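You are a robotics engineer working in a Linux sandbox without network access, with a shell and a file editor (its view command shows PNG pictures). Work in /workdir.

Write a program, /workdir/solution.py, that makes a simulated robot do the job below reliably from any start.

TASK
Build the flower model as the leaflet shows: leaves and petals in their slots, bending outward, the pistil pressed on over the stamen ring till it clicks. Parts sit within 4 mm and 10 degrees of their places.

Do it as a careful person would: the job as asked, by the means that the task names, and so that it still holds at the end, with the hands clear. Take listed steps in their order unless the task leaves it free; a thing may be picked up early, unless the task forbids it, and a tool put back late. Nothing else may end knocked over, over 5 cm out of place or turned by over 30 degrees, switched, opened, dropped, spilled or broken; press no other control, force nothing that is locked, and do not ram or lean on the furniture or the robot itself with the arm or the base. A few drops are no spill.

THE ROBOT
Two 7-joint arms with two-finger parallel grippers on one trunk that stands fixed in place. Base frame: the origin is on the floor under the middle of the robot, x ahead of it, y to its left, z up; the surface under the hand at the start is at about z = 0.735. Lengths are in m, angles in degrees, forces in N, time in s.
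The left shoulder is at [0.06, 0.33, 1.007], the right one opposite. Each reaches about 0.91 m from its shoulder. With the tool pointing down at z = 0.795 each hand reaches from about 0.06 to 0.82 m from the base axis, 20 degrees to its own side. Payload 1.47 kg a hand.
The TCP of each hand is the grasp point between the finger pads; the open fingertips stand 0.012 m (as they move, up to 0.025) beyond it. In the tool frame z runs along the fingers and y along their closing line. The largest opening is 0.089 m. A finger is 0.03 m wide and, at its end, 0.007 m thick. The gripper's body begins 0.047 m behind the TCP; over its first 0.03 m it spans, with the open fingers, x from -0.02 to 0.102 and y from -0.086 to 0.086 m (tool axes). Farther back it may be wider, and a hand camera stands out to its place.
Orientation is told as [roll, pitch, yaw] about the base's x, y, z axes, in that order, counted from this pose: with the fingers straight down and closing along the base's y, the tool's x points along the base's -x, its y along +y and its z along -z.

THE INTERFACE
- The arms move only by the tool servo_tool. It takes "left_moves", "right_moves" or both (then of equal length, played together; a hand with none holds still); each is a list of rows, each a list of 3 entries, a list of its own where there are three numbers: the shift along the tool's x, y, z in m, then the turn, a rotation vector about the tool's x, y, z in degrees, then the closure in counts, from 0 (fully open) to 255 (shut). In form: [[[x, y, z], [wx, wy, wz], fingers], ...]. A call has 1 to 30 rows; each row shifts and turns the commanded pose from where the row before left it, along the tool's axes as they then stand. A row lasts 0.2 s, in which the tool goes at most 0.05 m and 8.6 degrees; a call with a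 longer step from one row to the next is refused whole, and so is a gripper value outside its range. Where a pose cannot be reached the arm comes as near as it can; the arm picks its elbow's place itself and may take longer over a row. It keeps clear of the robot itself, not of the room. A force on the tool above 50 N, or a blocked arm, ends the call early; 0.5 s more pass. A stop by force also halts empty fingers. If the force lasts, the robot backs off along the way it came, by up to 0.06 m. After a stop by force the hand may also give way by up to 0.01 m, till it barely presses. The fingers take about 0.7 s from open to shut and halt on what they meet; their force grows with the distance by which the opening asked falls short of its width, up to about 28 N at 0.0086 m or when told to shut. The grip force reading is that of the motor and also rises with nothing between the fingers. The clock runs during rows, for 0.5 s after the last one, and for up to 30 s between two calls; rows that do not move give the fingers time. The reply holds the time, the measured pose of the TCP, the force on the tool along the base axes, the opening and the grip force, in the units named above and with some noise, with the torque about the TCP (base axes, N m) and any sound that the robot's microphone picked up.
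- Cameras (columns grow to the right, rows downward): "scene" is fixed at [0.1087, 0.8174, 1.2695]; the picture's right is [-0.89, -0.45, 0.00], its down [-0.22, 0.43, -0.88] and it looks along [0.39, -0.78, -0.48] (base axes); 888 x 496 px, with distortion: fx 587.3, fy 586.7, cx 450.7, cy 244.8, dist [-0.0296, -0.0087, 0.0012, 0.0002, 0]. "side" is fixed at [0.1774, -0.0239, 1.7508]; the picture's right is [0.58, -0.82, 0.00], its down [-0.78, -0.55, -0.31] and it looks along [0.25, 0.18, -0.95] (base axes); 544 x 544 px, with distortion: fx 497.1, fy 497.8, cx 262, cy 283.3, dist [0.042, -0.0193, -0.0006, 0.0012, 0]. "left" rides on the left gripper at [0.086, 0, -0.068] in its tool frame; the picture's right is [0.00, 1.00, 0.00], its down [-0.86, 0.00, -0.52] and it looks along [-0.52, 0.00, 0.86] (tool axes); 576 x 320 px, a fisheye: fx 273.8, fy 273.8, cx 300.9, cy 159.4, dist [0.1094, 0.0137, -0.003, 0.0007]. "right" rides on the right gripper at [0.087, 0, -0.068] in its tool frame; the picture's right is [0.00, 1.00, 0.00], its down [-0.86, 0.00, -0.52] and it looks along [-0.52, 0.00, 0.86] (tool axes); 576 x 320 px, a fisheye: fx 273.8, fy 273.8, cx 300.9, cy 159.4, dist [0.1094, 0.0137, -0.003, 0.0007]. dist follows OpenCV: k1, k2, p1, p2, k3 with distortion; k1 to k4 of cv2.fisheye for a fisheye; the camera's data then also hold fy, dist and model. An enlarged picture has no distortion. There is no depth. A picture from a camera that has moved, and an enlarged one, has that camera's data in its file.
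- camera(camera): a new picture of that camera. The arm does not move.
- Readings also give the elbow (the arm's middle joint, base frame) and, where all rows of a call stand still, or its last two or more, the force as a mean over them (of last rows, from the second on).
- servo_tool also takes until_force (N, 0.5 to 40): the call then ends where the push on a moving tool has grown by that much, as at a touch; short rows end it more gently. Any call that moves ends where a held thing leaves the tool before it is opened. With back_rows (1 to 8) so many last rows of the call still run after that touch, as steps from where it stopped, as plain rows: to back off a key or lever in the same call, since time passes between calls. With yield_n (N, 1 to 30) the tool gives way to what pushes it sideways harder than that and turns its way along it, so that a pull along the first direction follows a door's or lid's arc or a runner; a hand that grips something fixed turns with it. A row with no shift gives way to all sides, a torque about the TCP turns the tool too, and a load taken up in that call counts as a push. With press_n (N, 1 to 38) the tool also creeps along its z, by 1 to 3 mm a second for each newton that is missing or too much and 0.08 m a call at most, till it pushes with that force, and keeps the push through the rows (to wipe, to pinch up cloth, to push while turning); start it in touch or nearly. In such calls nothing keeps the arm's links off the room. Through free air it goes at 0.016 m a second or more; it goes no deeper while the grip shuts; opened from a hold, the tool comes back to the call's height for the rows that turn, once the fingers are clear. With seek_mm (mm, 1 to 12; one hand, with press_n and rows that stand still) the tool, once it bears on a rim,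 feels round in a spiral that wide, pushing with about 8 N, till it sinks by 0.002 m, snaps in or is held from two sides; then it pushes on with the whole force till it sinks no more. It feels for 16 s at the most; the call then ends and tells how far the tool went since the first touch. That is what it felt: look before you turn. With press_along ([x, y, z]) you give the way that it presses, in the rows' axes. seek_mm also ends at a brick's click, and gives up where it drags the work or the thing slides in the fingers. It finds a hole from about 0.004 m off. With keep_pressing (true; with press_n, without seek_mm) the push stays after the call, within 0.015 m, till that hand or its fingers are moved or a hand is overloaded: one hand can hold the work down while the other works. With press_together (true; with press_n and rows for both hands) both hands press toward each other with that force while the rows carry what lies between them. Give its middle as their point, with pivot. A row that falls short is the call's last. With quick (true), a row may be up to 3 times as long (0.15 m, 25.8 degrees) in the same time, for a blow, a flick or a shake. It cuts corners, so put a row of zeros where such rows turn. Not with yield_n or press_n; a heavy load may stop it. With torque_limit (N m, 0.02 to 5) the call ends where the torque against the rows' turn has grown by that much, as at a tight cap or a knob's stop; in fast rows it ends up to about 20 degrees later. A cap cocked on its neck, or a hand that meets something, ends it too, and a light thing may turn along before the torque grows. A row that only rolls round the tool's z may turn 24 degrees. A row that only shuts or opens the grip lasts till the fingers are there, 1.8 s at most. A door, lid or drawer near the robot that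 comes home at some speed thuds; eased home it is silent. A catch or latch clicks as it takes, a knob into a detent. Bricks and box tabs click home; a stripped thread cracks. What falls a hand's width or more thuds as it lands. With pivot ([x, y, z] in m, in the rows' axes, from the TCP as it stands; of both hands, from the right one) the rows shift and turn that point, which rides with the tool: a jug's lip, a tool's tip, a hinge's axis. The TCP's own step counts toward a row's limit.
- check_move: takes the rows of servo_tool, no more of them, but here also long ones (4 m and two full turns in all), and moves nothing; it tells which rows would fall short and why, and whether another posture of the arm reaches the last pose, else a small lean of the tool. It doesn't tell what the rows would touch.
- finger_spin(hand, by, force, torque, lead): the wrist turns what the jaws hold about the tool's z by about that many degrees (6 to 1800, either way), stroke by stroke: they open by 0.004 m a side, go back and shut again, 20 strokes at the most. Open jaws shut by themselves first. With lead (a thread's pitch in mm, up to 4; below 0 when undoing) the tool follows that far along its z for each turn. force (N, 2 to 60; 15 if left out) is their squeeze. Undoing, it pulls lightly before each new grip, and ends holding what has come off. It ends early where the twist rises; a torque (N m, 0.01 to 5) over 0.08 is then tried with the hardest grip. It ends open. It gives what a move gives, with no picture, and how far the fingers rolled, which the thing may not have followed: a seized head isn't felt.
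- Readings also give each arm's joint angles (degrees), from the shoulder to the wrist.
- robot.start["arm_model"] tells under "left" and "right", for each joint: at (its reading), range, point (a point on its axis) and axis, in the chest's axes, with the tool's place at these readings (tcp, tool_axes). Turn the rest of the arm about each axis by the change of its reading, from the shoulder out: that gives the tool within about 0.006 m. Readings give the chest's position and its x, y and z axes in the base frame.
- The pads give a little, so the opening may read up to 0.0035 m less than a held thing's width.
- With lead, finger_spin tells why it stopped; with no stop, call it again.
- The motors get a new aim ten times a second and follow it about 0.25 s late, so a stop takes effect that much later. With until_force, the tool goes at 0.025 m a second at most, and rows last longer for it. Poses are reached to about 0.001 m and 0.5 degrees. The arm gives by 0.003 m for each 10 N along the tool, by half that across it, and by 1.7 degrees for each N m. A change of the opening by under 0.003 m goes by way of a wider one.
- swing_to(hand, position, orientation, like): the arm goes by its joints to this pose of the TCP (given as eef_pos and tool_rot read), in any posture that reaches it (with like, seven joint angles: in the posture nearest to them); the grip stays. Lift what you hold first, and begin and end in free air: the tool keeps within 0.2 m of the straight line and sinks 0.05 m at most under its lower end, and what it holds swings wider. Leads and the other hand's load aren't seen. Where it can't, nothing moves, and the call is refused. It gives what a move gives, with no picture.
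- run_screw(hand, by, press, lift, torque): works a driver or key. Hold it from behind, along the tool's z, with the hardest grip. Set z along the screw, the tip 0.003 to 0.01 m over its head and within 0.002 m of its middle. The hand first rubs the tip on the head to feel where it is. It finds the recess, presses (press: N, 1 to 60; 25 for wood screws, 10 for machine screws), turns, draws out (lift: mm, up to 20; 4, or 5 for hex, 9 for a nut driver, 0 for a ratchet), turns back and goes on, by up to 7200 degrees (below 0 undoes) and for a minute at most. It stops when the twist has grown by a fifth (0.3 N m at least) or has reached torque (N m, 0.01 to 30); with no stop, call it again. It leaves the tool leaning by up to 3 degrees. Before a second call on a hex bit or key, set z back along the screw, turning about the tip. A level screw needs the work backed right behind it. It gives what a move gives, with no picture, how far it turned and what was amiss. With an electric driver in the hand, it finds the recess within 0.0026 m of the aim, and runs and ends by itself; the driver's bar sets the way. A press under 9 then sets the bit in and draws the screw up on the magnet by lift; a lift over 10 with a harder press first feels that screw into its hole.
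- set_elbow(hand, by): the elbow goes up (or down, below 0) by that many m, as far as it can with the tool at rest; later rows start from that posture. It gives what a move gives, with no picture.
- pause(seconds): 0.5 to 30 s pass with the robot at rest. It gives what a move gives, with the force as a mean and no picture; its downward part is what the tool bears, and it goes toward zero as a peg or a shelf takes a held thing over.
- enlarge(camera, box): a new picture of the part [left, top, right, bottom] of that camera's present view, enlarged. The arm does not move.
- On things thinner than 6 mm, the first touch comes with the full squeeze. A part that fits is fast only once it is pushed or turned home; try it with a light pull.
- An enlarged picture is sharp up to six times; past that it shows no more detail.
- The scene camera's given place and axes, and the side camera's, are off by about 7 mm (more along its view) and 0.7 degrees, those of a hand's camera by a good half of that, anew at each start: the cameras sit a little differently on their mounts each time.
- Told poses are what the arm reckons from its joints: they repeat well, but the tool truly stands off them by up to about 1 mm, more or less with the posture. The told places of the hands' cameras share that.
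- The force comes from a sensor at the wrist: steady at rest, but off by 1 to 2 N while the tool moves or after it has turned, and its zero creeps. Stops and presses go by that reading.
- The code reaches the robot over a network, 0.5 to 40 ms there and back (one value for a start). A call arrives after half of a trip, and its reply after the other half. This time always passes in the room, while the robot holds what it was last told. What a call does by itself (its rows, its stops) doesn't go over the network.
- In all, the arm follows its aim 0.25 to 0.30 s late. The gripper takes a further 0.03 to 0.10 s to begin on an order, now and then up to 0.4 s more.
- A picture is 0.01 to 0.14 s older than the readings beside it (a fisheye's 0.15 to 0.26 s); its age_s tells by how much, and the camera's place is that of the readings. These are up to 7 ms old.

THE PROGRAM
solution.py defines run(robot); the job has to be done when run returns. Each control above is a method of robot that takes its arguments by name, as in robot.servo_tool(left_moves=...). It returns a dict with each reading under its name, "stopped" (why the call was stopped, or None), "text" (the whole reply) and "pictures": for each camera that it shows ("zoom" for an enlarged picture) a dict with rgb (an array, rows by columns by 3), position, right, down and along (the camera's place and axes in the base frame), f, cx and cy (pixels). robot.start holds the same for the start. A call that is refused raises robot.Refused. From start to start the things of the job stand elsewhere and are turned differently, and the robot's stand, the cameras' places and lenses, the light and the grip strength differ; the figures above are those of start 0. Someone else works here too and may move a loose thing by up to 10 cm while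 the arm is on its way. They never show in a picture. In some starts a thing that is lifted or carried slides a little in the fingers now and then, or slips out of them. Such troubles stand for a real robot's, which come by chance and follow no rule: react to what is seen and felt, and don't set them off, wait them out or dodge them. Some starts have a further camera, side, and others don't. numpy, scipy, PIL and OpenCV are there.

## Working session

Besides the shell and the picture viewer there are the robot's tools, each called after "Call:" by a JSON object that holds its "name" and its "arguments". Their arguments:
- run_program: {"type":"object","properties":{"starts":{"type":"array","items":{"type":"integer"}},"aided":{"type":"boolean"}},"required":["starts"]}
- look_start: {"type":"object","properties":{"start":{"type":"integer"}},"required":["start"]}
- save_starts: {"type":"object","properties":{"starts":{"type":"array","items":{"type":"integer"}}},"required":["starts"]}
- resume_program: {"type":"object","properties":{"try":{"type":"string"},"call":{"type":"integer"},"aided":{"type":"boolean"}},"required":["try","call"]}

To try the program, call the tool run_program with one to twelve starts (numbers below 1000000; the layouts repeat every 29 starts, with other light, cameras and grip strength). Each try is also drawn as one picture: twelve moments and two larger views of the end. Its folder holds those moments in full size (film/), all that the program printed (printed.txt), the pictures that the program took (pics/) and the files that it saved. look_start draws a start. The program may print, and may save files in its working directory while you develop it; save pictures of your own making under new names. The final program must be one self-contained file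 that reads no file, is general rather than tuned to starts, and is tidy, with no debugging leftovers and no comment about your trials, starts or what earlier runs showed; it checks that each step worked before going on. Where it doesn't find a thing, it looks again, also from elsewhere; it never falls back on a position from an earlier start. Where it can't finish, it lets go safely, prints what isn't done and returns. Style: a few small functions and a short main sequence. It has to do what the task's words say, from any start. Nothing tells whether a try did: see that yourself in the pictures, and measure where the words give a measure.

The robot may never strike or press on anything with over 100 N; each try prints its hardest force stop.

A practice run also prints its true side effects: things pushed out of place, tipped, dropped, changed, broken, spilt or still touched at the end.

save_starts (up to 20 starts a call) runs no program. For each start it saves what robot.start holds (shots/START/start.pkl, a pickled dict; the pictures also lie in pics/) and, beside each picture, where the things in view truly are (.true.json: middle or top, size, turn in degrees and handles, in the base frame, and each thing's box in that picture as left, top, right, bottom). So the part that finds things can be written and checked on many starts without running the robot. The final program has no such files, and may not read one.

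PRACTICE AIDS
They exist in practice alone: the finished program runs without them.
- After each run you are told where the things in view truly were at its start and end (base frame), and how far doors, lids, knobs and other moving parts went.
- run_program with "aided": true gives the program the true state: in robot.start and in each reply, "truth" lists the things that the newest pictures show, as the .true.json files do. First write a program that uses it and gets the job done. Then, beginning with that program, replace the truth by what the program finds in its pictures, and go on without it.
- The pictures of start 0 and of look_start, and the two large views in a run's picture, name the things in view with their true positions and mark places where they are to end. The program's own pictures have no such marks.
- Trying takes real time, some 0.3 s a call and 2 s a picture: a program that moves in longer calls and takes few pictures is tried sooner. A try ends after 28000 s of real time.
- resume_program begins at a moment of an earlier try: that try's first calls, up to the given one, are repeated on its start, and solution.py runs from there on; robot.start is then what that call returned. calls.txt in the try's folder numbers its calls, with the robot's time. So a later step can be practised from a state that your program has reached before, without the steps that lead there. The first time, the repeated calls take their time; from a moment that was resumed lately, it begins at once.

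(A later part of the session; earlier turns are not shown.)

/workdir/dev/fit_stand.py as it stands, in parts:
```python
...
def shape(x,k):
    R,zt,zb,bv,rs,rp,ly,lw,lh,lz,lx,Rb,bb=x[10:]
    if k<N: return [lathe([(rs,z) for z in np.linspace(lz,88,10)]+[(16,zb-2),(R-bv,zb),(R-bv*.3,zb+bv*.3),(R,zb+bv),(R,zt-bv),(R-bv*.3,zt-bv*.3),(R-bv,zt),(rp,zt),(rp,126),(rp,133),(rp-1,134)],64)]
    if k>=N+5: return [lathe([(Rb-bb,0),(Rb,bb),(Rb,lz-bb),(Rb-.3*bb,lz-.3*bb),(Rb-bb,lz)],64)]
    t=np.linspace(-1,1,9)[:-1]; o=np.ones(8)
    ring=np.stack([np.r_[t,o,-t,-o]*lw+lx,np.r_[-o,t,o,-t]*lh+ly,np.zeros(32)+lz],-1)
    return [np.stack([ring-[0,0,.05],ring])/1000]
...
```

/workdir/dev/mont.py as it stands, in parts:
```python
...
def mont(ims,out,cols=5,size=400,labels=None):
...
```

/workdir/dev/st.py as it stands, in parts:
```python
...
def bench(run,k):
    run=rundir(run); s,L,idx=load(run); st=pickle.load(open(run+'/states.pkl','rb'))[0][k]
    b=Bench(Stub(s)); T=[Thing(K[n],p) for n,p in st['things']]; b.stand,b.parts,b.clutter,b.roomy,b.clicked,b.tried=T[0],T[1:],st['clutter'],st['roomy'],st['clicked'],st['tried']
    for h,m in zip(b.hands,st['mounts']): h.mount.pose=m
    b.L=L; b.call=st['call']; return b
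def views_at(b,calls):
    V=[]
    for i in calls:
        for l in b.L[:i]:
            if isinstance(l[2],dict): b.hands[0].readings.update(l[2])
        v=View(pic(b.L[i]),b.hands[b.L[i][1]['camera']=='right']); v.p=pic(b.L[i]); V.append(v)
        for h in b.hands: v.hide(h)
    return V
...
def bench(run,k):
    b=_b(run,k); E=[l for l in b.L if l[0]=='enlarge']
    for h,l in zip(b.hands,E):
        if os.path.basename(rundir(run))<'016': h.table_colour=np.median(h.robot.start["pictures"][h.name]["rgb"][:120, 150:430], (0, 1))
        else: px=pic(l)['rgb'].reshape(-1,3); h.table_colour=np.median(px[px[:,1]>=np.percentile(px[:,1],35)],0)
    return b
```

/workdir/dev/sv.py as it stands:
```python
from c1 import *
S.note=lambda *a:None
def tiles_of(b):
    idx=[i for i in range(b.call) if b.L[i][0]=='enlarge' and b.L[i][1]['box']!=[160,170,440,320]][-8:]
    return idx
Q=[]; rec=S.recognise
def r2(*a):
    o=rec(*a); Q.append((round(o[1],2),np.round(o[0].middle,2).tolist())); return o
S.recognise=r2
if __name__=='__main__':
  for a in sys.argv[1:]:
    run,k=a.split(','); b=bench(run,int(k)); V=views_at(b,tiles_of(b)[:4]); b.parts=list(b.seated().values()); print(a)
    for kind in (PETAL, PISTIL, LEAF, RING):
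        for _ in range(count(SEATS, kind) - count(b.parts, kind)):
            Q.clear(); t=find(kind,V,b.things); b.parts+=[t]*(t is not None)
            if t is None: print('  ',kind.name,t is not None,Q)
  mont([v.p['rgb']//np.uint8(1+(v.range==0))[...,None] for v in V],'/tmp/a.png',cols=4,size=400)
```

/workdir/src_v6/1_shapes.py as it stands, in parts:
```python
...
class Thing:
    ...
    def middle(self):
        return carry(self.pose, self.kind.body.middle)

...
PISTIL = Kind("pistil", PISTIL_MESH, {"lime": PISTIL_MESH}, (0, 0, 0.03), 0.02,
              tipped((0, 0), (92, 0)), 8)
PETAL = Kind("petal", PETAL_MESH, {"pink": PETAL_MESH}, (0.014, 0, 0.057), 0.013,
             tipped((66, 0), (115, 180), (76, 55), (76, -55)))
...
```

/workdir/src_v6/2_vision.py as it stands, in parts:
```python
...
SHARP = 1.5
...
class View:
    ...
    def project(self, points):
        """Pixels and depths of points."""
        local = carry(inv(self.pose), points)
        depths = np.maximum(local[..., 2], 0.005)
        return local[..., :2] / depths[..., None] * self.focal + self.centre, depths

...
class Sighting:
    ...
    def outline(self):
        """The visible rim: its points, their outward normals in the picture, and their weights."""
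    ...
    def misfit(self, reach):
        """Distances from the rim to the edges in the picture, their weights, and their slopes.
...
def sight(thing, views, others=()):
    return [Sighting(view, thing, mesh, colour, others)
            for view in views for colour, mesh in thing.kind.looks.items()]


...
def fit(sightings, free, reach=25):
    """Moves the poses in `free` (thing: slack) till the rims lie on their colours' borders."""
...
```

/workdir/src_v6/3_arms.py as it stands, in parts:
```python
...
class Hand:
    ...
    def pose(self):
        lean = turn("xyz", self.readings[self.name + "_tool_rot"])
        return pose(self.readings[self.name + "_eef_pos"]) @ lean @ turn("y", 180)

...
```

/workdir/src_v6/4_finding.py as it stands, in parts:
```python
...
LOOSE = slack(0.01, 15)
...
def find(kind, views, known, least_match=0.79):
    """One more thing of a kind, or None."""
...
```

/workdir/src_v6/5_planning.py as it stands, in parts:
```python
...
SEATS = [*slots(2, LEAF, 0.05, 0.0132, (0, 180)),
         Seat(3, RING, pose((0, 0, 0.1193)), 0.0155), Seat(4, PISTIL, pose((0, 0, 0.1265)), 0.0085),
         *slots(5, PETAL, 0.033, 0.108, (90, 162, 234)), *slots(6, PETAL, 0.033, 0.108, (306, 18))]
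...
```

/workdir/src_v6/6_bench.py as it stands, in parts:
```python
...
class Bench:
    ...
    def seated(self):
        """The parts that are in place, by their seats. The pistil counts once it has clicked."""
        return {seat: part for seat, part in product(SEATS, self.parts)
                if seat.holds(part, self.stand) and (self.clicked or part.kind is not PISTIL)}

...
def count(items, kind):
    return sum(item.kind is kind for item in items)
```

```bash
cd /workdir/dev; export OMP_NUM_THREADS=1; cat c1.py; cat fp.py | head -40; cat > pv.py <<'E'
from sv import *
ims=[]
for a in sys.argv[1:]:
    run,k=a.split(','); b=bench(run,int(k)); V=views_at(b,tiles_of(b)[:4]); b.parts=list(b.seated().values())
    for _ in range(count(SEATS, PETAL) - count(b.parts, PETAL)): b.parts+=filter(None,[find(PETAL,V,b.things)])
    t=find(PISTIL,V,b.things,0.5)
    print(a,t.middle,t.pose[:3,2])
    seen=sight(t,V,b.things); fit(seen,{t:LOOSE},5)
    print([(round(s.matched),round(s.expected)) for s in seen],t.middle)
    for s in seen:
        v=s.view; P,N,Ln=s.outline(); px=v.project(P)[0]; c=np.int32(v.project(t.middle[None])[0][0]); R=45;Z=5
        im=cv2.copyMakeBorder(v.p['rgb'],100,100,100,100,0)[c[1]-R+100:c[1]+R+100,c[0]-R+100:c[0]+R+100]
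        if im.shape[:2]!=(2*R,2*R): continue
        im=cv2.resize(im,None,fx=Z,fy=Z,interpolation=cv2.INTER_CUBIC)
        g,w,_=s.misfit(SHARP)
        for p,gg,ww in zip(px,g,w/Ln): cv2.circle(im,tuple(np.int32((p-c+R+0.5)*Z)),1,(255,0,0) if abs(gg)>1.2 else (0,0,255) if ww>1 else (0,0,0),-1)
        ims.append(im)
mont(ims,'/tmp/a.png',cols=4,size=400)
E
python pv.py start339,8 start334,8
```

```text
from st import *
import re
def state_before(run,call):
    k=None
    for l in open(rundir(run)+'/notes.txt'):
        m=re.match(r'\[(\d+) .*state(\d+)',l)
        if m and int(m[1])<=call: k=int(m[2])
    return k
def at(run,call):
    b=bench(run,state_before(run,call))
    for l in b.L[:call]:
        if isinstance(l[2],dict): b.hands[0].readings.update(l[2])
    return b
if __name__=='__main__':
  for run,call,h in [('start261',621,0),('start262',621,0),('start262',815,0),('start265',1197,0),('start269',523,0)]:
    b=at(run,call); hand=b.hands[h]; print(run,call,b.L[call-1][0],hand.opening, b.L[call-1][2]['stopped'] is not None, hand.readings[hand.name+'_torque'])
    for t in b.seated().values():
        P=carry(inv(hand.pose),t.points); loc=np.c_[P[:,0],abs(P[:,1]),P[:,2]].T
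        bx=hand_boxes(hand.opening)[...,None]
        g=np.maximum(bx[:,0]-loc,loc-bx[:,1]).max(1)
        i,j=np.unravel_index(g.argmin(),g.shape)
        if g.min()<0.03: print('   ',t.kind.name,'box',i,'gap',round(g.min()*1e3,1),'at',P[j]*1e3)
  print(b.L[call-1][2]['text'])
import sys,pickle,cv2,numpy as np,glob
def get(run):
    return pickle.load(open(sorted(glob.glob('/workdir/runs/*'+run))[-1]+'/states.pkl','rb'))
if __name__=='__main__':
    ims=[]
    for a in sys.argv[1:]:
        if a[0]!='f': P=get(a)[1]; continue
        im=cv2.imdecode(P[int(a[1:])],1); cv2.putText(im,a,(5,20),0,.7,(0,0,255),2); ims.append(im)
    W=max(2310,max(i.shape[1] for i in ims)) if len(ims)>2 else max(i.shape[1] for i in ims); rows=[[]]
    for im in ims:
        if sum(i.shape[1] for i in rows[-1])+im.shape[1]>W: rows.append([])
        rows[-1].append(im)
    out=[]
    for r in rows:
        h=max(i.shape[0] for i in r); r=np.hstack([np.pad(i,((0,h-i.shape[0]),(0,0),(0,0))) for i in r]); out.append(np.pad(r,((0,0),(0,W-r.shape[1]),(0,0))))
    out=np.vstack(out); k=min(1,1700/W); cv2.imwrite('/tmp/a.png',cv2.resize(out,None,fx=k,fy=k,interpolation=cv2.INTER_AREA))
start339,8 [0.56 0.12 0.75] [-0.89 -0.45 -0.02]
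[(9, 13), (9, 13), (0, 0), (2, 4)] [0.56 0.12 0.74]
start334,8 [0.48 0.1  0.75] [-0.95 -0.31  0.04]
[(11, 13), (8, 13), (6, 7), (7, 8)] [0.48 0.1  0.74]
```

View /tmp/a.png

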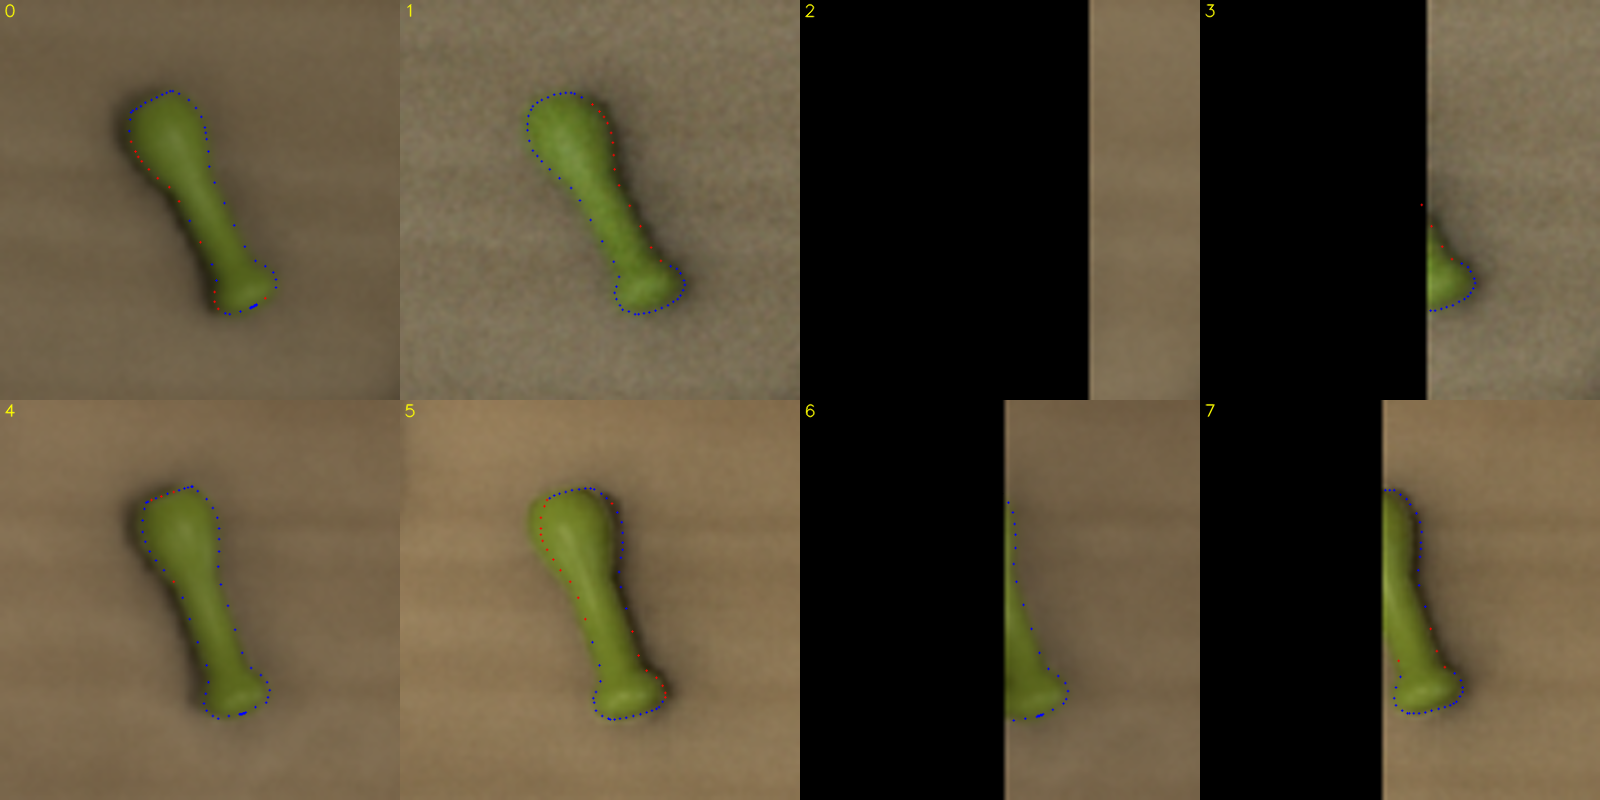

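```bash
cd /workdir; cat src/3_arms.py src/5_planning.py
```

```text
# ---------------------------------------------------------------- arms

UPPER_ARM = np.array([0.0525, 0, 0.293])
FOREARM = np.array([-0.0775, 0, 0.3425])
WRIST = np.array([-0.076, 0, 0.247])
CAMERA = pose((0.086, 0, -0.068)) @ turn("y", -31) @ turn("z", 90)
WIDEST = 0.0888
CRUISE = TABLE + 0.31


def spins(axis, angles):
    return Rotation.from_rotvec(np.outer(angles, np.eye(3)[axis])).as_matrix()


class Hand:
    """One arm with its gripper and camera. Both hands share one dict of readings."""

    def __init__(self, robot, name, readings):
        self.robot, self.name, self.readings = robot, name, readings
        self.side = 1 if name == "left" else -1
        model = robot.start["arm_model"][name]
        self.shoulder = np.add(model["point"][0], robot.start["chest position"])
        self.limits = np.array(model["range"])
        self.mount = Thing(None, np.eye(4))
        self.closure, self.heard_click, self.table_colour = 0, False, None

    @property
    def pose(self):
        lean = turn("xyz", self.readings[self.name + "_tool_rot"])
        return pose(self.readings[self.name + "_eef_pos"]) @ lean @ turn("y", 180)

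    @property
    def opening(self):
        return self.readings[self.name + "_gripper_width"]

    @property
    def joints(self):
        return np.array(self.readings[self.name + "_joint angles"])

    @property
    def holding(self):
        return self.closure == 255 and self.opening > 0.002

    def stretch(self, poses):
        """How far from the shoulder tool poses put the wrist, at the least."""
        along = poses[..., :3, 2]
        arm = poses[..., :3, 3] - WRIST[2] * along - self.shoulder
        return np.hypot((arm * along).sum(-1), norm(np.cross(arm, along), axis=-1) + WRIST[0])

    def strain(self, poses):
        """A quick measure of how awkward tool poses are; infinite where out of reach."""
        along, stretch = poses[..., :3, 2], self.stretch(poses)
        back = poses[..., :3, 3] - WRIST[2] * along
        across = -self.side * np.where(self.side * along[..., 1] > 0, back[..., 1], poses[..., 1, 3])
        cost = (1 + along[..., 2] + 20 * np.maximum(stretch - 0.59, 0)
                + 8 * np.maximum(0.3 - stretch, 0) + 8 * np.maximum(across - 0.08, 0))
        return np.where((stretch < 0.642) & (across < 0.2) & (back[..., 0] > 0.16), cost, np.inf)

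    def pose_at(self, joints):
        angles = joints * np.resize((-self.side, 1), 7)
        upper, fore = turn("ZYZ", angles[:3]), turn("y", angles[3])
        return (pose(self.shoulder) @ upper @ pose(UPPER_ARM) @ fore @ pose(FOREARM)
                @ turn("ZY", angles[4:6]) @ pose(WRIST) @ turn("z", angles[6] - 180))

    def postures(self, target):
        """Joint angles, elbows and wrists of the postures that reach a tool pose."""
        q7 = np.radians(np.arange(-168, 169, 4.0)).repeat(4)
        wrist_flip, shoulder_flip = np.arange(len(q7)) % 2, np.arange(len(q7)) // 2 % 2
        link6 = target[:3, :3] @ spins(2, np.pi - q7)
        wrist = target[:3, 3] - link6 @ WRIST
        span = np.einsum("nji,nj->ni", link6, wrist - self.shoulder)
        upper, fore = norm(UPPER_ARM), norm(FOREARM)
        bend = ((span ** 2).sum(1) - upper ** 2 - fore ** 2) / (2 * upper * fore)
        q4 = np.arccos(UPPER_ARM @ FOREARM / upper / fore) + np.arccos(np.clip(bend, -1, 1))
        arm = spins(1, -q4) @ UPPER_ARM + FOREARM
        sine = -span[:, 1] / arm[:, 0]
        q5 = np.arctan2(sine, (1 - 2 * wrist_flip) * np.sqrt(np.maximum(1 - sine ** 2, 0)))
        q6 = np.arctan2(arm[:, 0] * np.cos(q5), arm[:, 2]) - np.arctan2(span[:, 0], span[:, 2])
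        link3 = link6 @ spins(1, -q6) @ spins(2, -q5) @ spins(1, -q4)
        q1 = np.arctan2(link3[:, 1, 2], link3[:, 0, 2]) + np.pi * shoulder_flip
        q2 = np.arccos(np.clip(link3[:, 2, 2], -1, 1)) * (1 - 2 * shoulder_flip)
        q3 = np.arctan2(link3[:, 2, 1], -link3[:, 2, 0]) + np.pi * shoulder_flip
        joints = np.degrees(np.c_[q1, q2, q3, q4, q5, q6, q7])
        joints[:, ::2] *= -self.side
        real = (abs(bend) < 1) & (abs(sine) < 1)
        return (joints[real] + 180) % 360 - 180, self.shoulder + link3[real] @ UPPER_ARM, wrist[real]

    def posture(self, target):
        """The best posture for a tool pose (elbow up, wrist bent down): cost, joints, forearm."""
        joints, elbow, wrist = self.postures(target)
        room = np.minimum(joints - self.limits[:, 0], self.limits[:, 1] - joints).min(1)
        sideways = unit(np.cross(wrist - self.shoulder, elbow - self.shoulder))
        upright = unit(np.cross(wrist - self.shoulder, (0, 0, 1)))
        height = wrist[:, 2] - TABLE
        cost = (1 - (sideways * upright).sum(1) + np.maximum(25 - room, 0) / 15
                + ((joints[:, [0, 2, 4]] / (250, 200, 250)) ** 2).sum(1)
                + 20 * np.maximum(0.14 - height, 0))
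        bend_when_lifted = joints[:, 5] + 50 * np.minimum(np.cos(np.radians(joints[:, 4])), 0)
        cost[(room < 6) | (bend_when_lifted < 8) | (height < 0.095) | (elbow[:, 2] < TABLE + 0.2)] = np.inf
        if cost.min(initial=np.inf) == np.inf:
            return np.inf, None, None
        best = cost.argmin()
        return cost[best], joints[best], np.linspace(wrist[best], elbow[best], 8)

    def joints_for(self, target):
        joints = self.posture(target)[1]
        if joints is None:
            raise Setback("a pose is out of reach")
        return joints

    def gate(self, tool, level=CRUISE):
        """The pose in free air from which the hand goes down to a tool pose."""
        high = raised(tool, max(level - tool[2, 3], 0))
        inward = unit((self.shoulder - high[:3, 3] + WRIST[2] * high[:3, 2]) * (1, 1, 0))
        pulls = np.linspace(0, min(0.1, (high - tool)[2, 3]), 6)
        gates = np.array([pose(pull * inward) @ high for pull in pulls])
        return gates[np.argmin(np.maximum(self.stretch(gates), 0.625) + 0.01 * pulls)]

    def call(self, control, **arguments):
        try:
            reply = getattr(self.robot, control)(**arguments)
        except self.robot.Refused as refusal:
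            raise Setback(f"{control} was refused: {refusal}") from None
        self.readings.update(reply)
        self.heard_click |= "snap" in reply["text"]
        return reply

    def servo(self, rows, **options):
        return self.call("servo_tool", **{self.name + "_moves": rows}, **options)

    def still(self, count):
        return [[[0, 0, 0], [0, 0, 0], self.closure]] * count

    def grip(self, opening):
        self.closure = int(np.clip(round(255 * (1 - opening / WIDEST)), 0, 255))
        self.servo(self.still(2))

    def rows(self, path):
        moves = [inv(a) @ b for a, b in zip(path, path[1:])]
        return [[move[:3, 3].tolist(), Rotation.from_matrix(move[:3, :3]).as_rotvec(True).tolist(),
                 self.closure] for move in moves]

    def can_pass(self, stops):
        reply = self.call("check_move", **{self.name + "_moves": self.rows([self.pose, *stops])})
        return "every row is in reach" in reply["text"]

    def slide(self, target, step, until_force=None):
        """Goes straight toward a pose, easing in and out, by at most `step` a row."""
        start = self.pose
        distance, angle = apart(start, target)
        count = int(np.clip(np.ceil(1.5 * max(distance / step, angle / 8)), 1, 28))
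        shares = np.linspace(0, 1, count + 1)
        rows = self.rows([between(start, target, share) for share in shares ** 2 * (3 - 2 * shares)])
        return self.servo(rows + self.still(2), **({"until_force": until_force} if until_force else {}))

    def move(self, target, step=0.03, until_force=None):
        self.arrive(self.slide(target, step, until_force), target)

    def travel(self, target, step=0.03):
        """Goes through free air as near to a pose as the arm can."""
        self.arrive(self.slide(target, step), self.pose)

    def swing(self, target, joints=None, splits=3):
        """Goes by the joints to a pose in free air; where the arm finds no way, in two legs."""
        joints = self.joints_for(target) if joints is None else joints
        lean = Rotation.from_matrix((target @ turn("y", 180))[:3, :3]).as_euler("xyz", degrees=True)
        try:
            reply = self.call("swing_to", hand=self.name, position=target[:3, 3].tolist(),
                              orientation=lean.tolist(), like=joints.tolist())
        except Setback:
            if not splits:
                raise
            halfway = (joints + self.joints) / 2
            self.swing(raised(self.gate(self.pose_at(halfway)), 0.03), halfway, splits - 1)
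            self.swing(target, joints, splits - 1)
        else:
            self.arrive(reply, target)

    def swing_over(self, tool):
        self.swing(self.gate(tool), self.joints_for(tool))

    def arrive(self, reply, target):
        if reply["stopped"] or not alike(self.pose, target, 0.008, 4):
            raise Setback((reply["stopped"] or "the arm fell short of a pose").split(";")[0])

    def viewpoint(self, eye, target, top):
        """The tool pose that puts the camera at `eye`, facing `target`, its top toward `top`."""
        along = unit(np.subtract(target, eye))
        right = unit(np.cross(along, top))
        camera = pose(eye, np.column_stack([right, np.cross(along, right), along]))
        return camera @ inv(CAMERA)

    def zoom_box(self, target, radius):
        """The part of the fisheye picture that shows a ball."""
        lens = self.robot.start["pictures"][self.name]
        camera = self.pose @ CAMERA
        square = carry(inv(camera), target) + radius * np.array([(1, 0, 0), (-1, 0, 0), (0, 1, 0), (0, -1, 0)])
        angle = np.arctan2(norm(square[:, :2], axis=1), square[:, 2])[:, None]
        pixels = unit(square[:, :2]) * lens["f"] * angle * (1 + lens["dist"][0] * angle ** 2)
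        pixels += (lens["cx"], lens["cy"])
        size = np.array(lens["rgb"].shape[1::-1])
        low = np.clip(pixels.min(0), 0, size - 40)
        return np.r_[low, np.clip(pixels.max(0), low + 40, size)].astype(int).tolist()

    def enlarge(self, box):
        return self.call("enlarge", camera=self.name, box=box)["pictures"]["zoom"]

    def learn_table_colour(self):
        """Takes the colour of the table from above: it is brighter than most of what lies on it."""
        middle = np.array([0.45, 0.08 * self.side, TABLE])
        pixels = self.enlarge(self.zoom_box(middle, 0.14))["rgb"].reshape(-1, 3)
        self.table_colour = np.median(pixels[pixels[:, 1] >= np.percentile(pixels[:, 1], 35)], 0)


# ---------------------------------------------------------------- seats and grips

@dataclass(eq=False)
class Seat:
    """Where a part belongs on the stand, in which step of the leaflet, and how deep it goes in."""
    step: int
    kind: Kind
    pose: np.ndarray
    depth: float

    def goals(self, site):
        return [site @ self.pose @ spin for spin in self.kind.spins]

    def goal_for(self, part, stand):
        """The pose of a part in this seat; a round one keeps its spin."""
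        goal = stand.pose @ self.pose
        cosine, sine = (inv(goal) @ part.pose)[:2, 0]
        return goal @ turn("z", np.degrees(np.arctan2(sine, cosine)) * (self.kind.symmetry > 1))

    def holds(self, part, stand, within=0.003):
        """Whether a part sits here: its foot all the way in, upright, and a blade bending outward."""
        off = inv(stand.pose @ self.pose) @ part.pose
        shift = carry(off, self.kind.body.middle) - self.kind.body.middle
        return (part.kind is self.kind and abs(shift[2]) < within and norm(shift) < within + 0.003
                and off[2, 2] > np.cos(np.radians(10)))


def slots(step, kind, radius, height, angles):
    return [Seat(step, kind, turn("z", angle) @ pose((radius, 0, height)) @ turn("y", 1.8), 0.0115)
            for angle in angles]


SEATS = [*slots(2, LEAF, 0.05, 0.0132, (0, 180)),
         Seat(3, RING, pose((0, 0, 0.1193)), 0.0155), Seat(4, PISTIL, pose((0, 0, 0.1265)), 0.0085),
         *slots(5, PETAL, 0.033, 0.108, (90, 162, 234)), *slots(6, PETAL, 0.033, 0.108, (306, 18))]


# Pinched flat from one side, a cupped blade twists by this angle.
CUPPING = 9


class Pinch:
    """A line along which a part is pinched, with the tool poses in the part's frame that do so."""

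    def __init__(self, contact, width, cost=0, flat=False):
        self.contact, self.width, self.flat = contact, width, flat
        ways = list(product(range(-175, 180, 10), (0, 180), (-0.007, 0, 0.007), (0.005, 0.01)))
        self.holds = np.array([contact @ turn("z", flat * CUPPING * np.sin(np.radians(lean)))
                               @ turn("zxy", (flip, 180, lean))
                               @ pose((offset, 0, depth - finger_reach(width)))
                               for lean, flip, offset, depth in ways])
        foot_hidden = flat * (inv(self.holds)[:, 0, 3] < 0)
        lean, _, offset, depth = np.transpose(ways)
        off_centre = abs(offset) * (30 + 300 * flat * np.cos(np.radians(lean)) ** 2)
        self.costs = cost + foot_hidden + off_centre + 100 * (0.01 - depth)

    def fits(self, frame):
        return abs((frame @ self.contact)[2, 1]) < (0.88 if self.flat else 0.6)

    def levelled(self, kind, frame):
        """A part's pose as level fingers take it: pinched flat, a blade stands up on its edge."""
        line = frame @ self.contact
        rise = np.arcsin(line[2, 1]) * unit(np.cross((0, 0, 1), line[:3, 1]))
        level = about(line[:3, 3], nudge(np.r_[0, 0, 0, rise])) @ frame
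        if self.flat:
            return raised(level, max(Thing(kind, frame).foot, TABLE) + 0.002 - Thing(kind, level).foot)
        return raised(level, -0.3 * self.width * abs(line[2, 1]))

    def approached(self, kind, frame, skew):
        """The pose that the fingers aim at: the part's own, or with a skew a level one, turned by it."""
        if skew is None and not self.flat:
            return frame
        level = self.levelled(kind, frame)
        return about((level @ self.contact)[:3, 3], turn("z", skew or 0)) @ level


# A blade that lies on its back is taken by its tab and toppled over its tip.
TAB_PINCH = Pinch(pose((0, 0, 0.008)), 0.014)
TOPPLING = turn("y", 125)
PINCHES = {
    LEAF: [Pinch(pose((0.013, 0, 0.061)) @ turn("zy", (90, 36)), 0.007, flat=True),
           Pinch(pose((0.0075, 0, 0.058)), 0.037), TAB_PINCH],
    PETAL: [Pinch(pose((0.0125, 0, 0.061)), 0.051),
            Pinch(pose((0.015, 0, 0.060)) @ turn("zy", (90, 36)), 0.007, 1, flat=True), TAB_PINCH],
    RING: [Pinch(pose((0, 0, 0.036)) @ turn("z", 22.5), 0.044)],
    PISTIL: [Pinch(pose((0, 0, 0.0605)), 0.019)],
    STAND: [Pinch(pose((0, 0, 0.1325)) @ turn("z", angle), 0.008) for angle in range(0, 180, 30)]}


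@dataclass
class Grasp:
    """How to pick a thing up, and whether it can go to its seat without a new grip."""
    hand: Hand
    part: Thing
    pinch: Pinch
    hold: np.ndarray
    spin: np.ndarray
    skew: float = None
    direct: bool = False
< truncated lines 316-347 >
...< 0.035) & (abs(y) < 0.1) & (abs(x - 0.025) < 0.1)
        local = np.array([x[near], abs(y[near]), z[near]])
        boxes = np.float32([hand_boxes(opening) for opening in openings])[..., None]
        gaps = np.maximum(boxes[:, :, 0] - local, local - boxes[:, :, 1]).max(2).min(2, initial=0.02)
        return min(gaps[:, :3].min(), gaps[:, 3:].min() - 0.005) + self.leeway

    def cost(self, hand, tool, *openings):
        """How tight and awkward it is to go down to a tool pose and to come back."""
        gap = min(self.gap(tool, *openings), 0.004)
        if gap < -MM:
            return np.inf
        gate, back, lifted = hand.gate(tool), standoff(tool), raised(tool, 0.04)
        cost, _, forearm = hand.posture(tool)
        if cost == np.inf or hand.stretch(gate) > 0.64 or self.distance(forearm).min() < 0.07:
            return np.inf
        for low in (back, lifted):
            way = between(tool, low, 0.4), low, between(low, gate, 0.2), between(low, gate, 0.45)
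            gap = min(gap, *(self.gap(frame, *openings) for frame in way))
        return cost + ((0.004 - gap) / 0.003) ** 2 if gap > -MM else np.inf


def ease(hand, tools, width):
    """The quick cost of tool poses; infinite where the gripper would touch the table."""
    cost = np.full(tools.shape[:-2], np.inf)
    down = tools[..., 2, 2] < -0.35
    tools = tools[down]
    lowest = (tools[:, 2, :3] @ hand_corners(width + 0.006).reshape(-1, 3).T).min(1) + tools[:, 2, 3]
    cost[down] = np.where(lowest > TABLE, hand.strain(tools), np.inf)
    return cost


def weigh(options, check, best=np.inf):
    """The least cost among (quick cost, ...) options and its result; `check` gives the rest of both."""
    result = None
    for quick, *option in sorted(options, key=lambda option: option[0])[:4000]:
        if quick >= best - 0.2:
            break
        rest, outcome = check(*option)
        if quick + rest < best:
            best, result = quick + rest, outcome
    return best, result


def cheapest(options, check, complaint):
    best, result = weigh(options, check)
    if result is None:
        raise Setback(complaint)
    note("   cost", best)
    return result


# ---------------------------------------------------------------- planning

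REGRASP = 2
RIGHTING = 5
DEAD_END = 20


def seating_costs(hand, pinch, goals, obstacles):
    """For each hold of a pinch, the cost of bringing the part to the best of its goal poses."""
    tools = np.array(goals)[:, None] @ pinch.holds
    quick = ease(hand, tools, pinch.width) + 100 * np.maximum(hand.stretch(tools) - 0.615, 0)
    costs = np.full(len(pinch.holds), np.inf)
    opening = pinch.width + (0.012 if pinch.flat else 0.002)
    for hold in np.flatnonzero((quick.min(0) < np.inf) & (pinch is not TAB_PINCH)):
        for goal in np.argsort(quick[:, hold])[:3]:
            if quick[goal, hold] < costs[hold] - 0.3:
                rest = obstacles.cost(hand, tools[goal, hold], opening)
                costs[hold] = min(costs[hold], quick[goal, hold] + rest)
    return costs


def lying_poses(kind, pinch, places):
    """The poses in which a pinched part can be laid down at the given places."""
    frames = [pinch.approached(kind, rest, None) for rest in kind.rests if pinch.fits(rest)]
    frames += [TOPPLING] * (pinch is TAB_PINCH)
    frames = [pose(-Thing(kind, frame).middle) @ frame for frame in frames]
    frames = [raised(frame, -Thing(kind, frame).foot) for frame in frames]
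    return np.array([pose(place) @ turn("z", yaw) @ frame
                     for place, yaw, frame in product(places, range(0, 360, 30), frames)])


class Planner:
    """Chooses a grasp on one of some like parts, and where to lay it if it needs a new grip."""

    def __init__(self, bench, parts, goals, lane):
        self.bench, self.parts = bench, parts
        kind, obstacles, places = parts[0].kind, bench.obstacles(parts), bench.free_places(lane, parts)
        self.seating, self.lying, self.regrasp, self.onward, self.detour = {}, {}, {}, {}, {}
        for pinch in PINCHES[kind]:
            lying = lying_poses(kind, pinch, places)
            righted = (lying[:, 2, 0] < 0) & (pinch is TAB_PINCH)
            onward = np.where(righted, RIGHTING, DEAD_END)
            reach = {hand: ease(hand, lying[:, None] @ pinch.holds, pinch.width) for hand in bench.hands}
            for hand in bench.hands:
                seating = self.seating[hand, pinch] = seating_costs(hand, pinch, goals, obstacles)
                righting = REGRASP + RIGHTING + reach[hand][righted].min(0, initial=np.inf)
                self.regrasp[hand, pinch] = reach[hand] + pinch.costs + np.minimum(seating, righting)
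                onward = np.minimum(onward, self.regrasp[hand, pinch].min(1))
            for hand in bench.hands:
                self.detour[hand, pinch] = REGRASP + (reach[hand] + onward[:, None]).min(0)
            self.lying[pinch], self.onward[pinch] = lying, onward

    def options(self, part, may_seat):
        kind = part.kind
        for pinch, spin, skew in product(PINCHES[kind], kind.spins, (None, 0, 20, -20, 40, -40)):
            if not pinch.fits(part.pose @ spin):
                continue
            tools = pinch.approached(kind, part.pose @ spin, skew) @ pinch.holds
            extra = len(self.bench.tried) + (0 if skew is None else 0.3 + (skew / 25) ** 2)
            for hand in self.bench.hands:
                direct = self.seating[hand, pinch] + (0 if may_seat and skew is None else np.inf)
                detour = self.detour[hand, pinch] + extra
                costs = pinch.costs + ease(hand, tools, pinch.width) + np.minimum(direct, detour)
                for i in np.flatnonzero(costs < np.inf):
                    yield costs[i], Grasp(hand, part, pinch, pinch.holds[i], spin, skew, direct[i] < detour[i])

    def grasp(self, may_seat, leeway=0):
        """The best grasp, or None."""
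        def check(grasp):
            choices = []
            for margin, penalty in ((0.007, 0), (0.0035, 0.6)):
                choice = replace(grasp, margin=margin)
                tool, opening = choice.aim()
                cost = obstacles[grasp.part].cost(grasp.hand, tool, grasp.pinch.width, opening)
                choices.append((cost + penalty + self.bench.doubt(tool), choice))
            return min(choices, key=lambda choice: choice[0])

        obstacles = {part: self.bench.obstacles([part], leeway) for part in self.parts}
        return weigh([option for part in self.parts for option in self.options(part, may_seat)], check)[1]

    def hindrance(self, pinch, index, obstacles):
        """What the things around add to the cost of a new grip on a part that has been laid down."""
        quick, tools = self.onward[pinch][index], self.lying[pinch][index] @ pinch.holds
        if quick == RIGHTING:
            return 0
        options = [(cost - quick, hand, tool) for hand in self.bench.hands
                   for cost, tool in zip(self.regrasp[hand, pinch][index], tools)]
        return weigh(options, lambda hand, tool: (obstacles.cost(hand, tool, 0.065), tool), 4)[0]

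    def place(self, grasp, taken):
        """The tool pose that lays a held part where it is best taken up again, or else where it was taken."""
        def check(tool, index):
            cost = obstacles.cost(grasp.hand, tool, 0.065) + self.bench.doubt(tool)
            return cost + (cost < np.inf and self.hindrance(grasp.pinch, index, obstacles)), tool

        obstacles = self.bench.obstacles([grasp.part])
        options = []
        for drop, penalty in ((0, 0), (0.015, DEAD_END + 5)):
            tools = raised(self.lying[grasp.pinch] @ grasp.hold, drop)
            costs = ease(grasp.hand, tools, grasp.pinch.width) + self.onward[grasp.pinch] + penalty
            options += zip(costs, tools, range(len(tools)))
        tool = weigh(options, check)[1]
        return taken if tool is None else tool


def plan_push(bench, part):
    """A hand, the tool pose with its shut fingertips behind a part, and the shift that clears the part."""
    def crowding(way):
        gaps = np.array([walls.distance(part.points + far * way).min() for far in (0.01, 0.022, 0.035, 0.05)])
        return np.maximum(1 - gaps / 0.03, 0).sum() + 20 * norm((middle + 0.05 * way)[:2] - (0.5, 0)) ** 2

    def check(hand, tool, shift):
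        cost = everything.cost(hand, tool, 0) + others.cost(hand, pose(shift) @ tool, 0)
        return cost + bench.doubt(tool), (hand, tool, shift)

    everything, others = bench.obstacles([]), bench.obstacles([part])
    walls = Obstacles(others.points[others.points[:, 2] > part.foot + 0.004])
    middle = np.r_[part.points.mean(0)[:2], max(part.foot, TABLE) + 0.003]
    leans = [turn("zyz", angles) for angles in product(range(0, 360, 90), (175, 155, 135, 120), range(0, 360, 30))]
    tips = np.array([lean @ pose((*np.sign(lean[2, :2].round(3)) * (0.015, 0.007), -finger_reach(0)))
                     for lean in leans])
    options = []
    ways = [turn("z", heading)[:3, 0] for heading in range(0, 360, 30)]
    ways = [way for way in ways if way[:2] @ (middle[:2] - (0.5, 0)) < 0.12]
    for hand, way, run_up in product(bench.hands, ways, (0.012, 0.03)):
        behind = run_up - ((part.points - middle) @ way).min()
        tools = pose(middle - behind * way) @ tips
        costs = ease(hand, tools, 0) + 2 * crowding(way)
        options += [(cost, hand, tool, (run_up + 0.05) * way) for cost, tool in zip(costs, tools)]
    return cheapest(options, check, f"no way to get at the {part.kind.name}")


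def low_ways(bench, grasp, tool, headroom):
    """The stops of clear ways, the lowest first, that take a held part to above a tool pose."""
    def clear(frame):
        points, forearm = carry(frame, load), hand.posture(frame)[2]
        return (forearm is not None and obstacles.distance(forearm).min() > 0.075
                and obstacles.gap(frame, hand.opening) > 0.014
                and min(obstacles.distance(points).min(), points[:, 2].min() - TABLE) > 0.018)

    hand, obstacles = grasp.hand, bench.obstacles([grasp.part])
    load = np.r_[carry(inv(grasp.hold), grasp.part.kind.body.points), hand_corners(hand.opening).reshape(-1, 3)]
    roll = hand.side * (hand.joints - hand.joints_for(tool))[6]
    for level in np.linspace(TABLE + 0.08, CRUISE, 5):
        first, last = hand.gate(hand.pose, level), hand.gate(tool, max(level, tool[2, 3] + headroom))
        unrolled = last @ turn("z", -roll)
        legs = 1 + int((abs(roll) + apart(first, unrolled)[1]) / 130)
        stops = [between(first, unrolled, share) @ turn("z", roll * share) for share in np.linspace(0, 1, legs + 1)]
        if all(clear(between(a, b, share)) for a, b in zip(stops, stops[1:])
               for share in np.linspace(0, 1, 30 // legs)):
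            yield stops


def arm_points(hand, tool):
    """Points along a gripper, its camera and its forearm."""
    gripper = carry(tool, np.r_[np.linspace((0, 0, 0), (0, 0, -WRIST[2]), 6), CAMERA[None, :3, 3]])
    forearm = hand.posture(tool)[2]
    return gripper if forearm is None else np.r_[gripper, forearm]


def plan_watch(bench, grasp, tool):
    """A pose in which the free hand's camera sees a held part over its seat, and not edge on."""
    def check(frame, eye):
        room = cdist(arm_points(watcher, frame), arm).min()
        if room < 0.15:
            return np.inf, None
        rays = [mark + np.arange(0.006, 0.3, 0.004)[:, None] * unit(eye - mark) for mark in marks]
        hidden = [obstacles.distance(ray).min() < 0.005 or Obstacles(ray).gap(hover, hand.opening) < 0.002
                  or cdist(ray, arm[7:15]).min() < 0.06 for ray in rays]
        return watcher.posture(frame)[0] + np.dot(hidden, (2, 1, 0.5, 0.5)) + 20 * max(0.2 - room, 0), frame

    hand, watcher, obstacles = grasp.hand, bench.other(grasp.hand), bench.obstacles([grasp.part])
    hover, gate = raised(tool, 0.024), hand.gate(tool)
    held = hover @ inv(grasp.hold)
    marks = carry(held, np.outer((0, 0.25, 0.5, 0.75), grasp.part.kind.heart))
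    arm = np.concatenate([arm_points(hand, between(tool, gate, share)) for share in (0, 0.5, 1)])
    own_view = unit(marks[0] - (hover @ CAMERA)[:3, 3])
    options = []
    for heading, distance, height in product(range(0, 360, 15), (0.27, 0.38, 0.5), (0.29, 0.4)):
        eye = np.r_[marks[0, :2] + distance * turn("z", heading)[:2, 0], TABLE + height]
        frame = watcher.viewpoint(eye, (marks[0] + gate[:3, 3]) / 2, (0, 0, -1))
        view = unit(marks[0] - eye)
        cost = watcher.strain(frame) + 2 * (view @ own_view) ** 2 + 3 * (view @ held[:3, 1]) ** 4 + distance
        options.append((cost, frame, eye))
    return cheapest(options, check, "no place to watch from")


def handy(stand):
    """Whether the arms reach all seats: the stand is near, and its leaf slots point fore and aft."""
    x, y, _ = stand.pose[:3, 3]
    return 0.39 < x < 0.58 and abs(y) < 0.14 and abs(stand.pose[1, 0]) < 0.25


def plan_site(bench):
    """A handy pose for the stand, the lane that leads there, and the parts that lie in it."""
    def lane(site):
        return np.linspace(bench.stand.pose[:3, 3], site[:3, 3], 12)

    def room(site):
        return np.array([cdist(lane(site)[4:, :2], rim).min(1) for rim in rims]).reshape(-1, 8)

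    def in_lane(site):
        return (room(site) < np.linspace(0.072, 0.09, 8)).any(1)

    def cost(site):
        crowding = np.clip((0.15 - room(site)[:, -1]) / 0.06, 0, 1) ** 2
        return (in_lane(site).sum() + 0.5 * crowding.sum() + bench.doubt(site)
                + (norm(site[:2, 3] - (0.48, 0)) / 0.09) ** 2)

    rims = [part.points[::5, :2] for part in bench.loose()]
    heading = turn("z", 0 if bench.stand.pose[0, 0] > 0 else 180)
    sites = [pose(spot) @ heading for spot in bench.roomy if 0.4 < spot[0] < 0.56 and abs(spot[1]) < 0.12]
    if not sites:
        raise Setback("no room for the stand")
    site = min(sites, key=cost)
    return site, lane(site), [part for part, blocks in zip(bench.loose(), in_lane(site)) if blocks]


def plan_carry(bench, site):
    """A grasp on the stand's peg with which an arm can take it to the site without a change of posture."""
    def check(grasp):
        way = [between(stand.pose, site, share) @ grasp.hold for share in np.linspace(0, 1, 5)]
        costs, joints, _ = zip(*map(grasp.hand.posture, way))
        if max(costs) == np.inf or abs(np.diff(joints, axis=0)).max() > 45:
            return np.inf, None
        return max(costs) + obstacles.cost(grasp.hand, *grasp.aim()) + bench.doubt(way[0]), grasp

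    stand, obstacles = bench.stand, bench.obstacles([])
    options = []
    for hand, pinch in product(bench.hands, PINCHES[STAND]):
        costs = 4 * pinch.costs + ease(hand, np.array([stand.pose, site])[:, None] @ pinch.holds, 0).sum(0)
        options += [(cost, Grasp(hand, stand, pinch, hold, np.eye(4))) for hold, cost in zip(pinch.holds, costs)]
    return cheapest(options, check, "no way to grip the stand")
```

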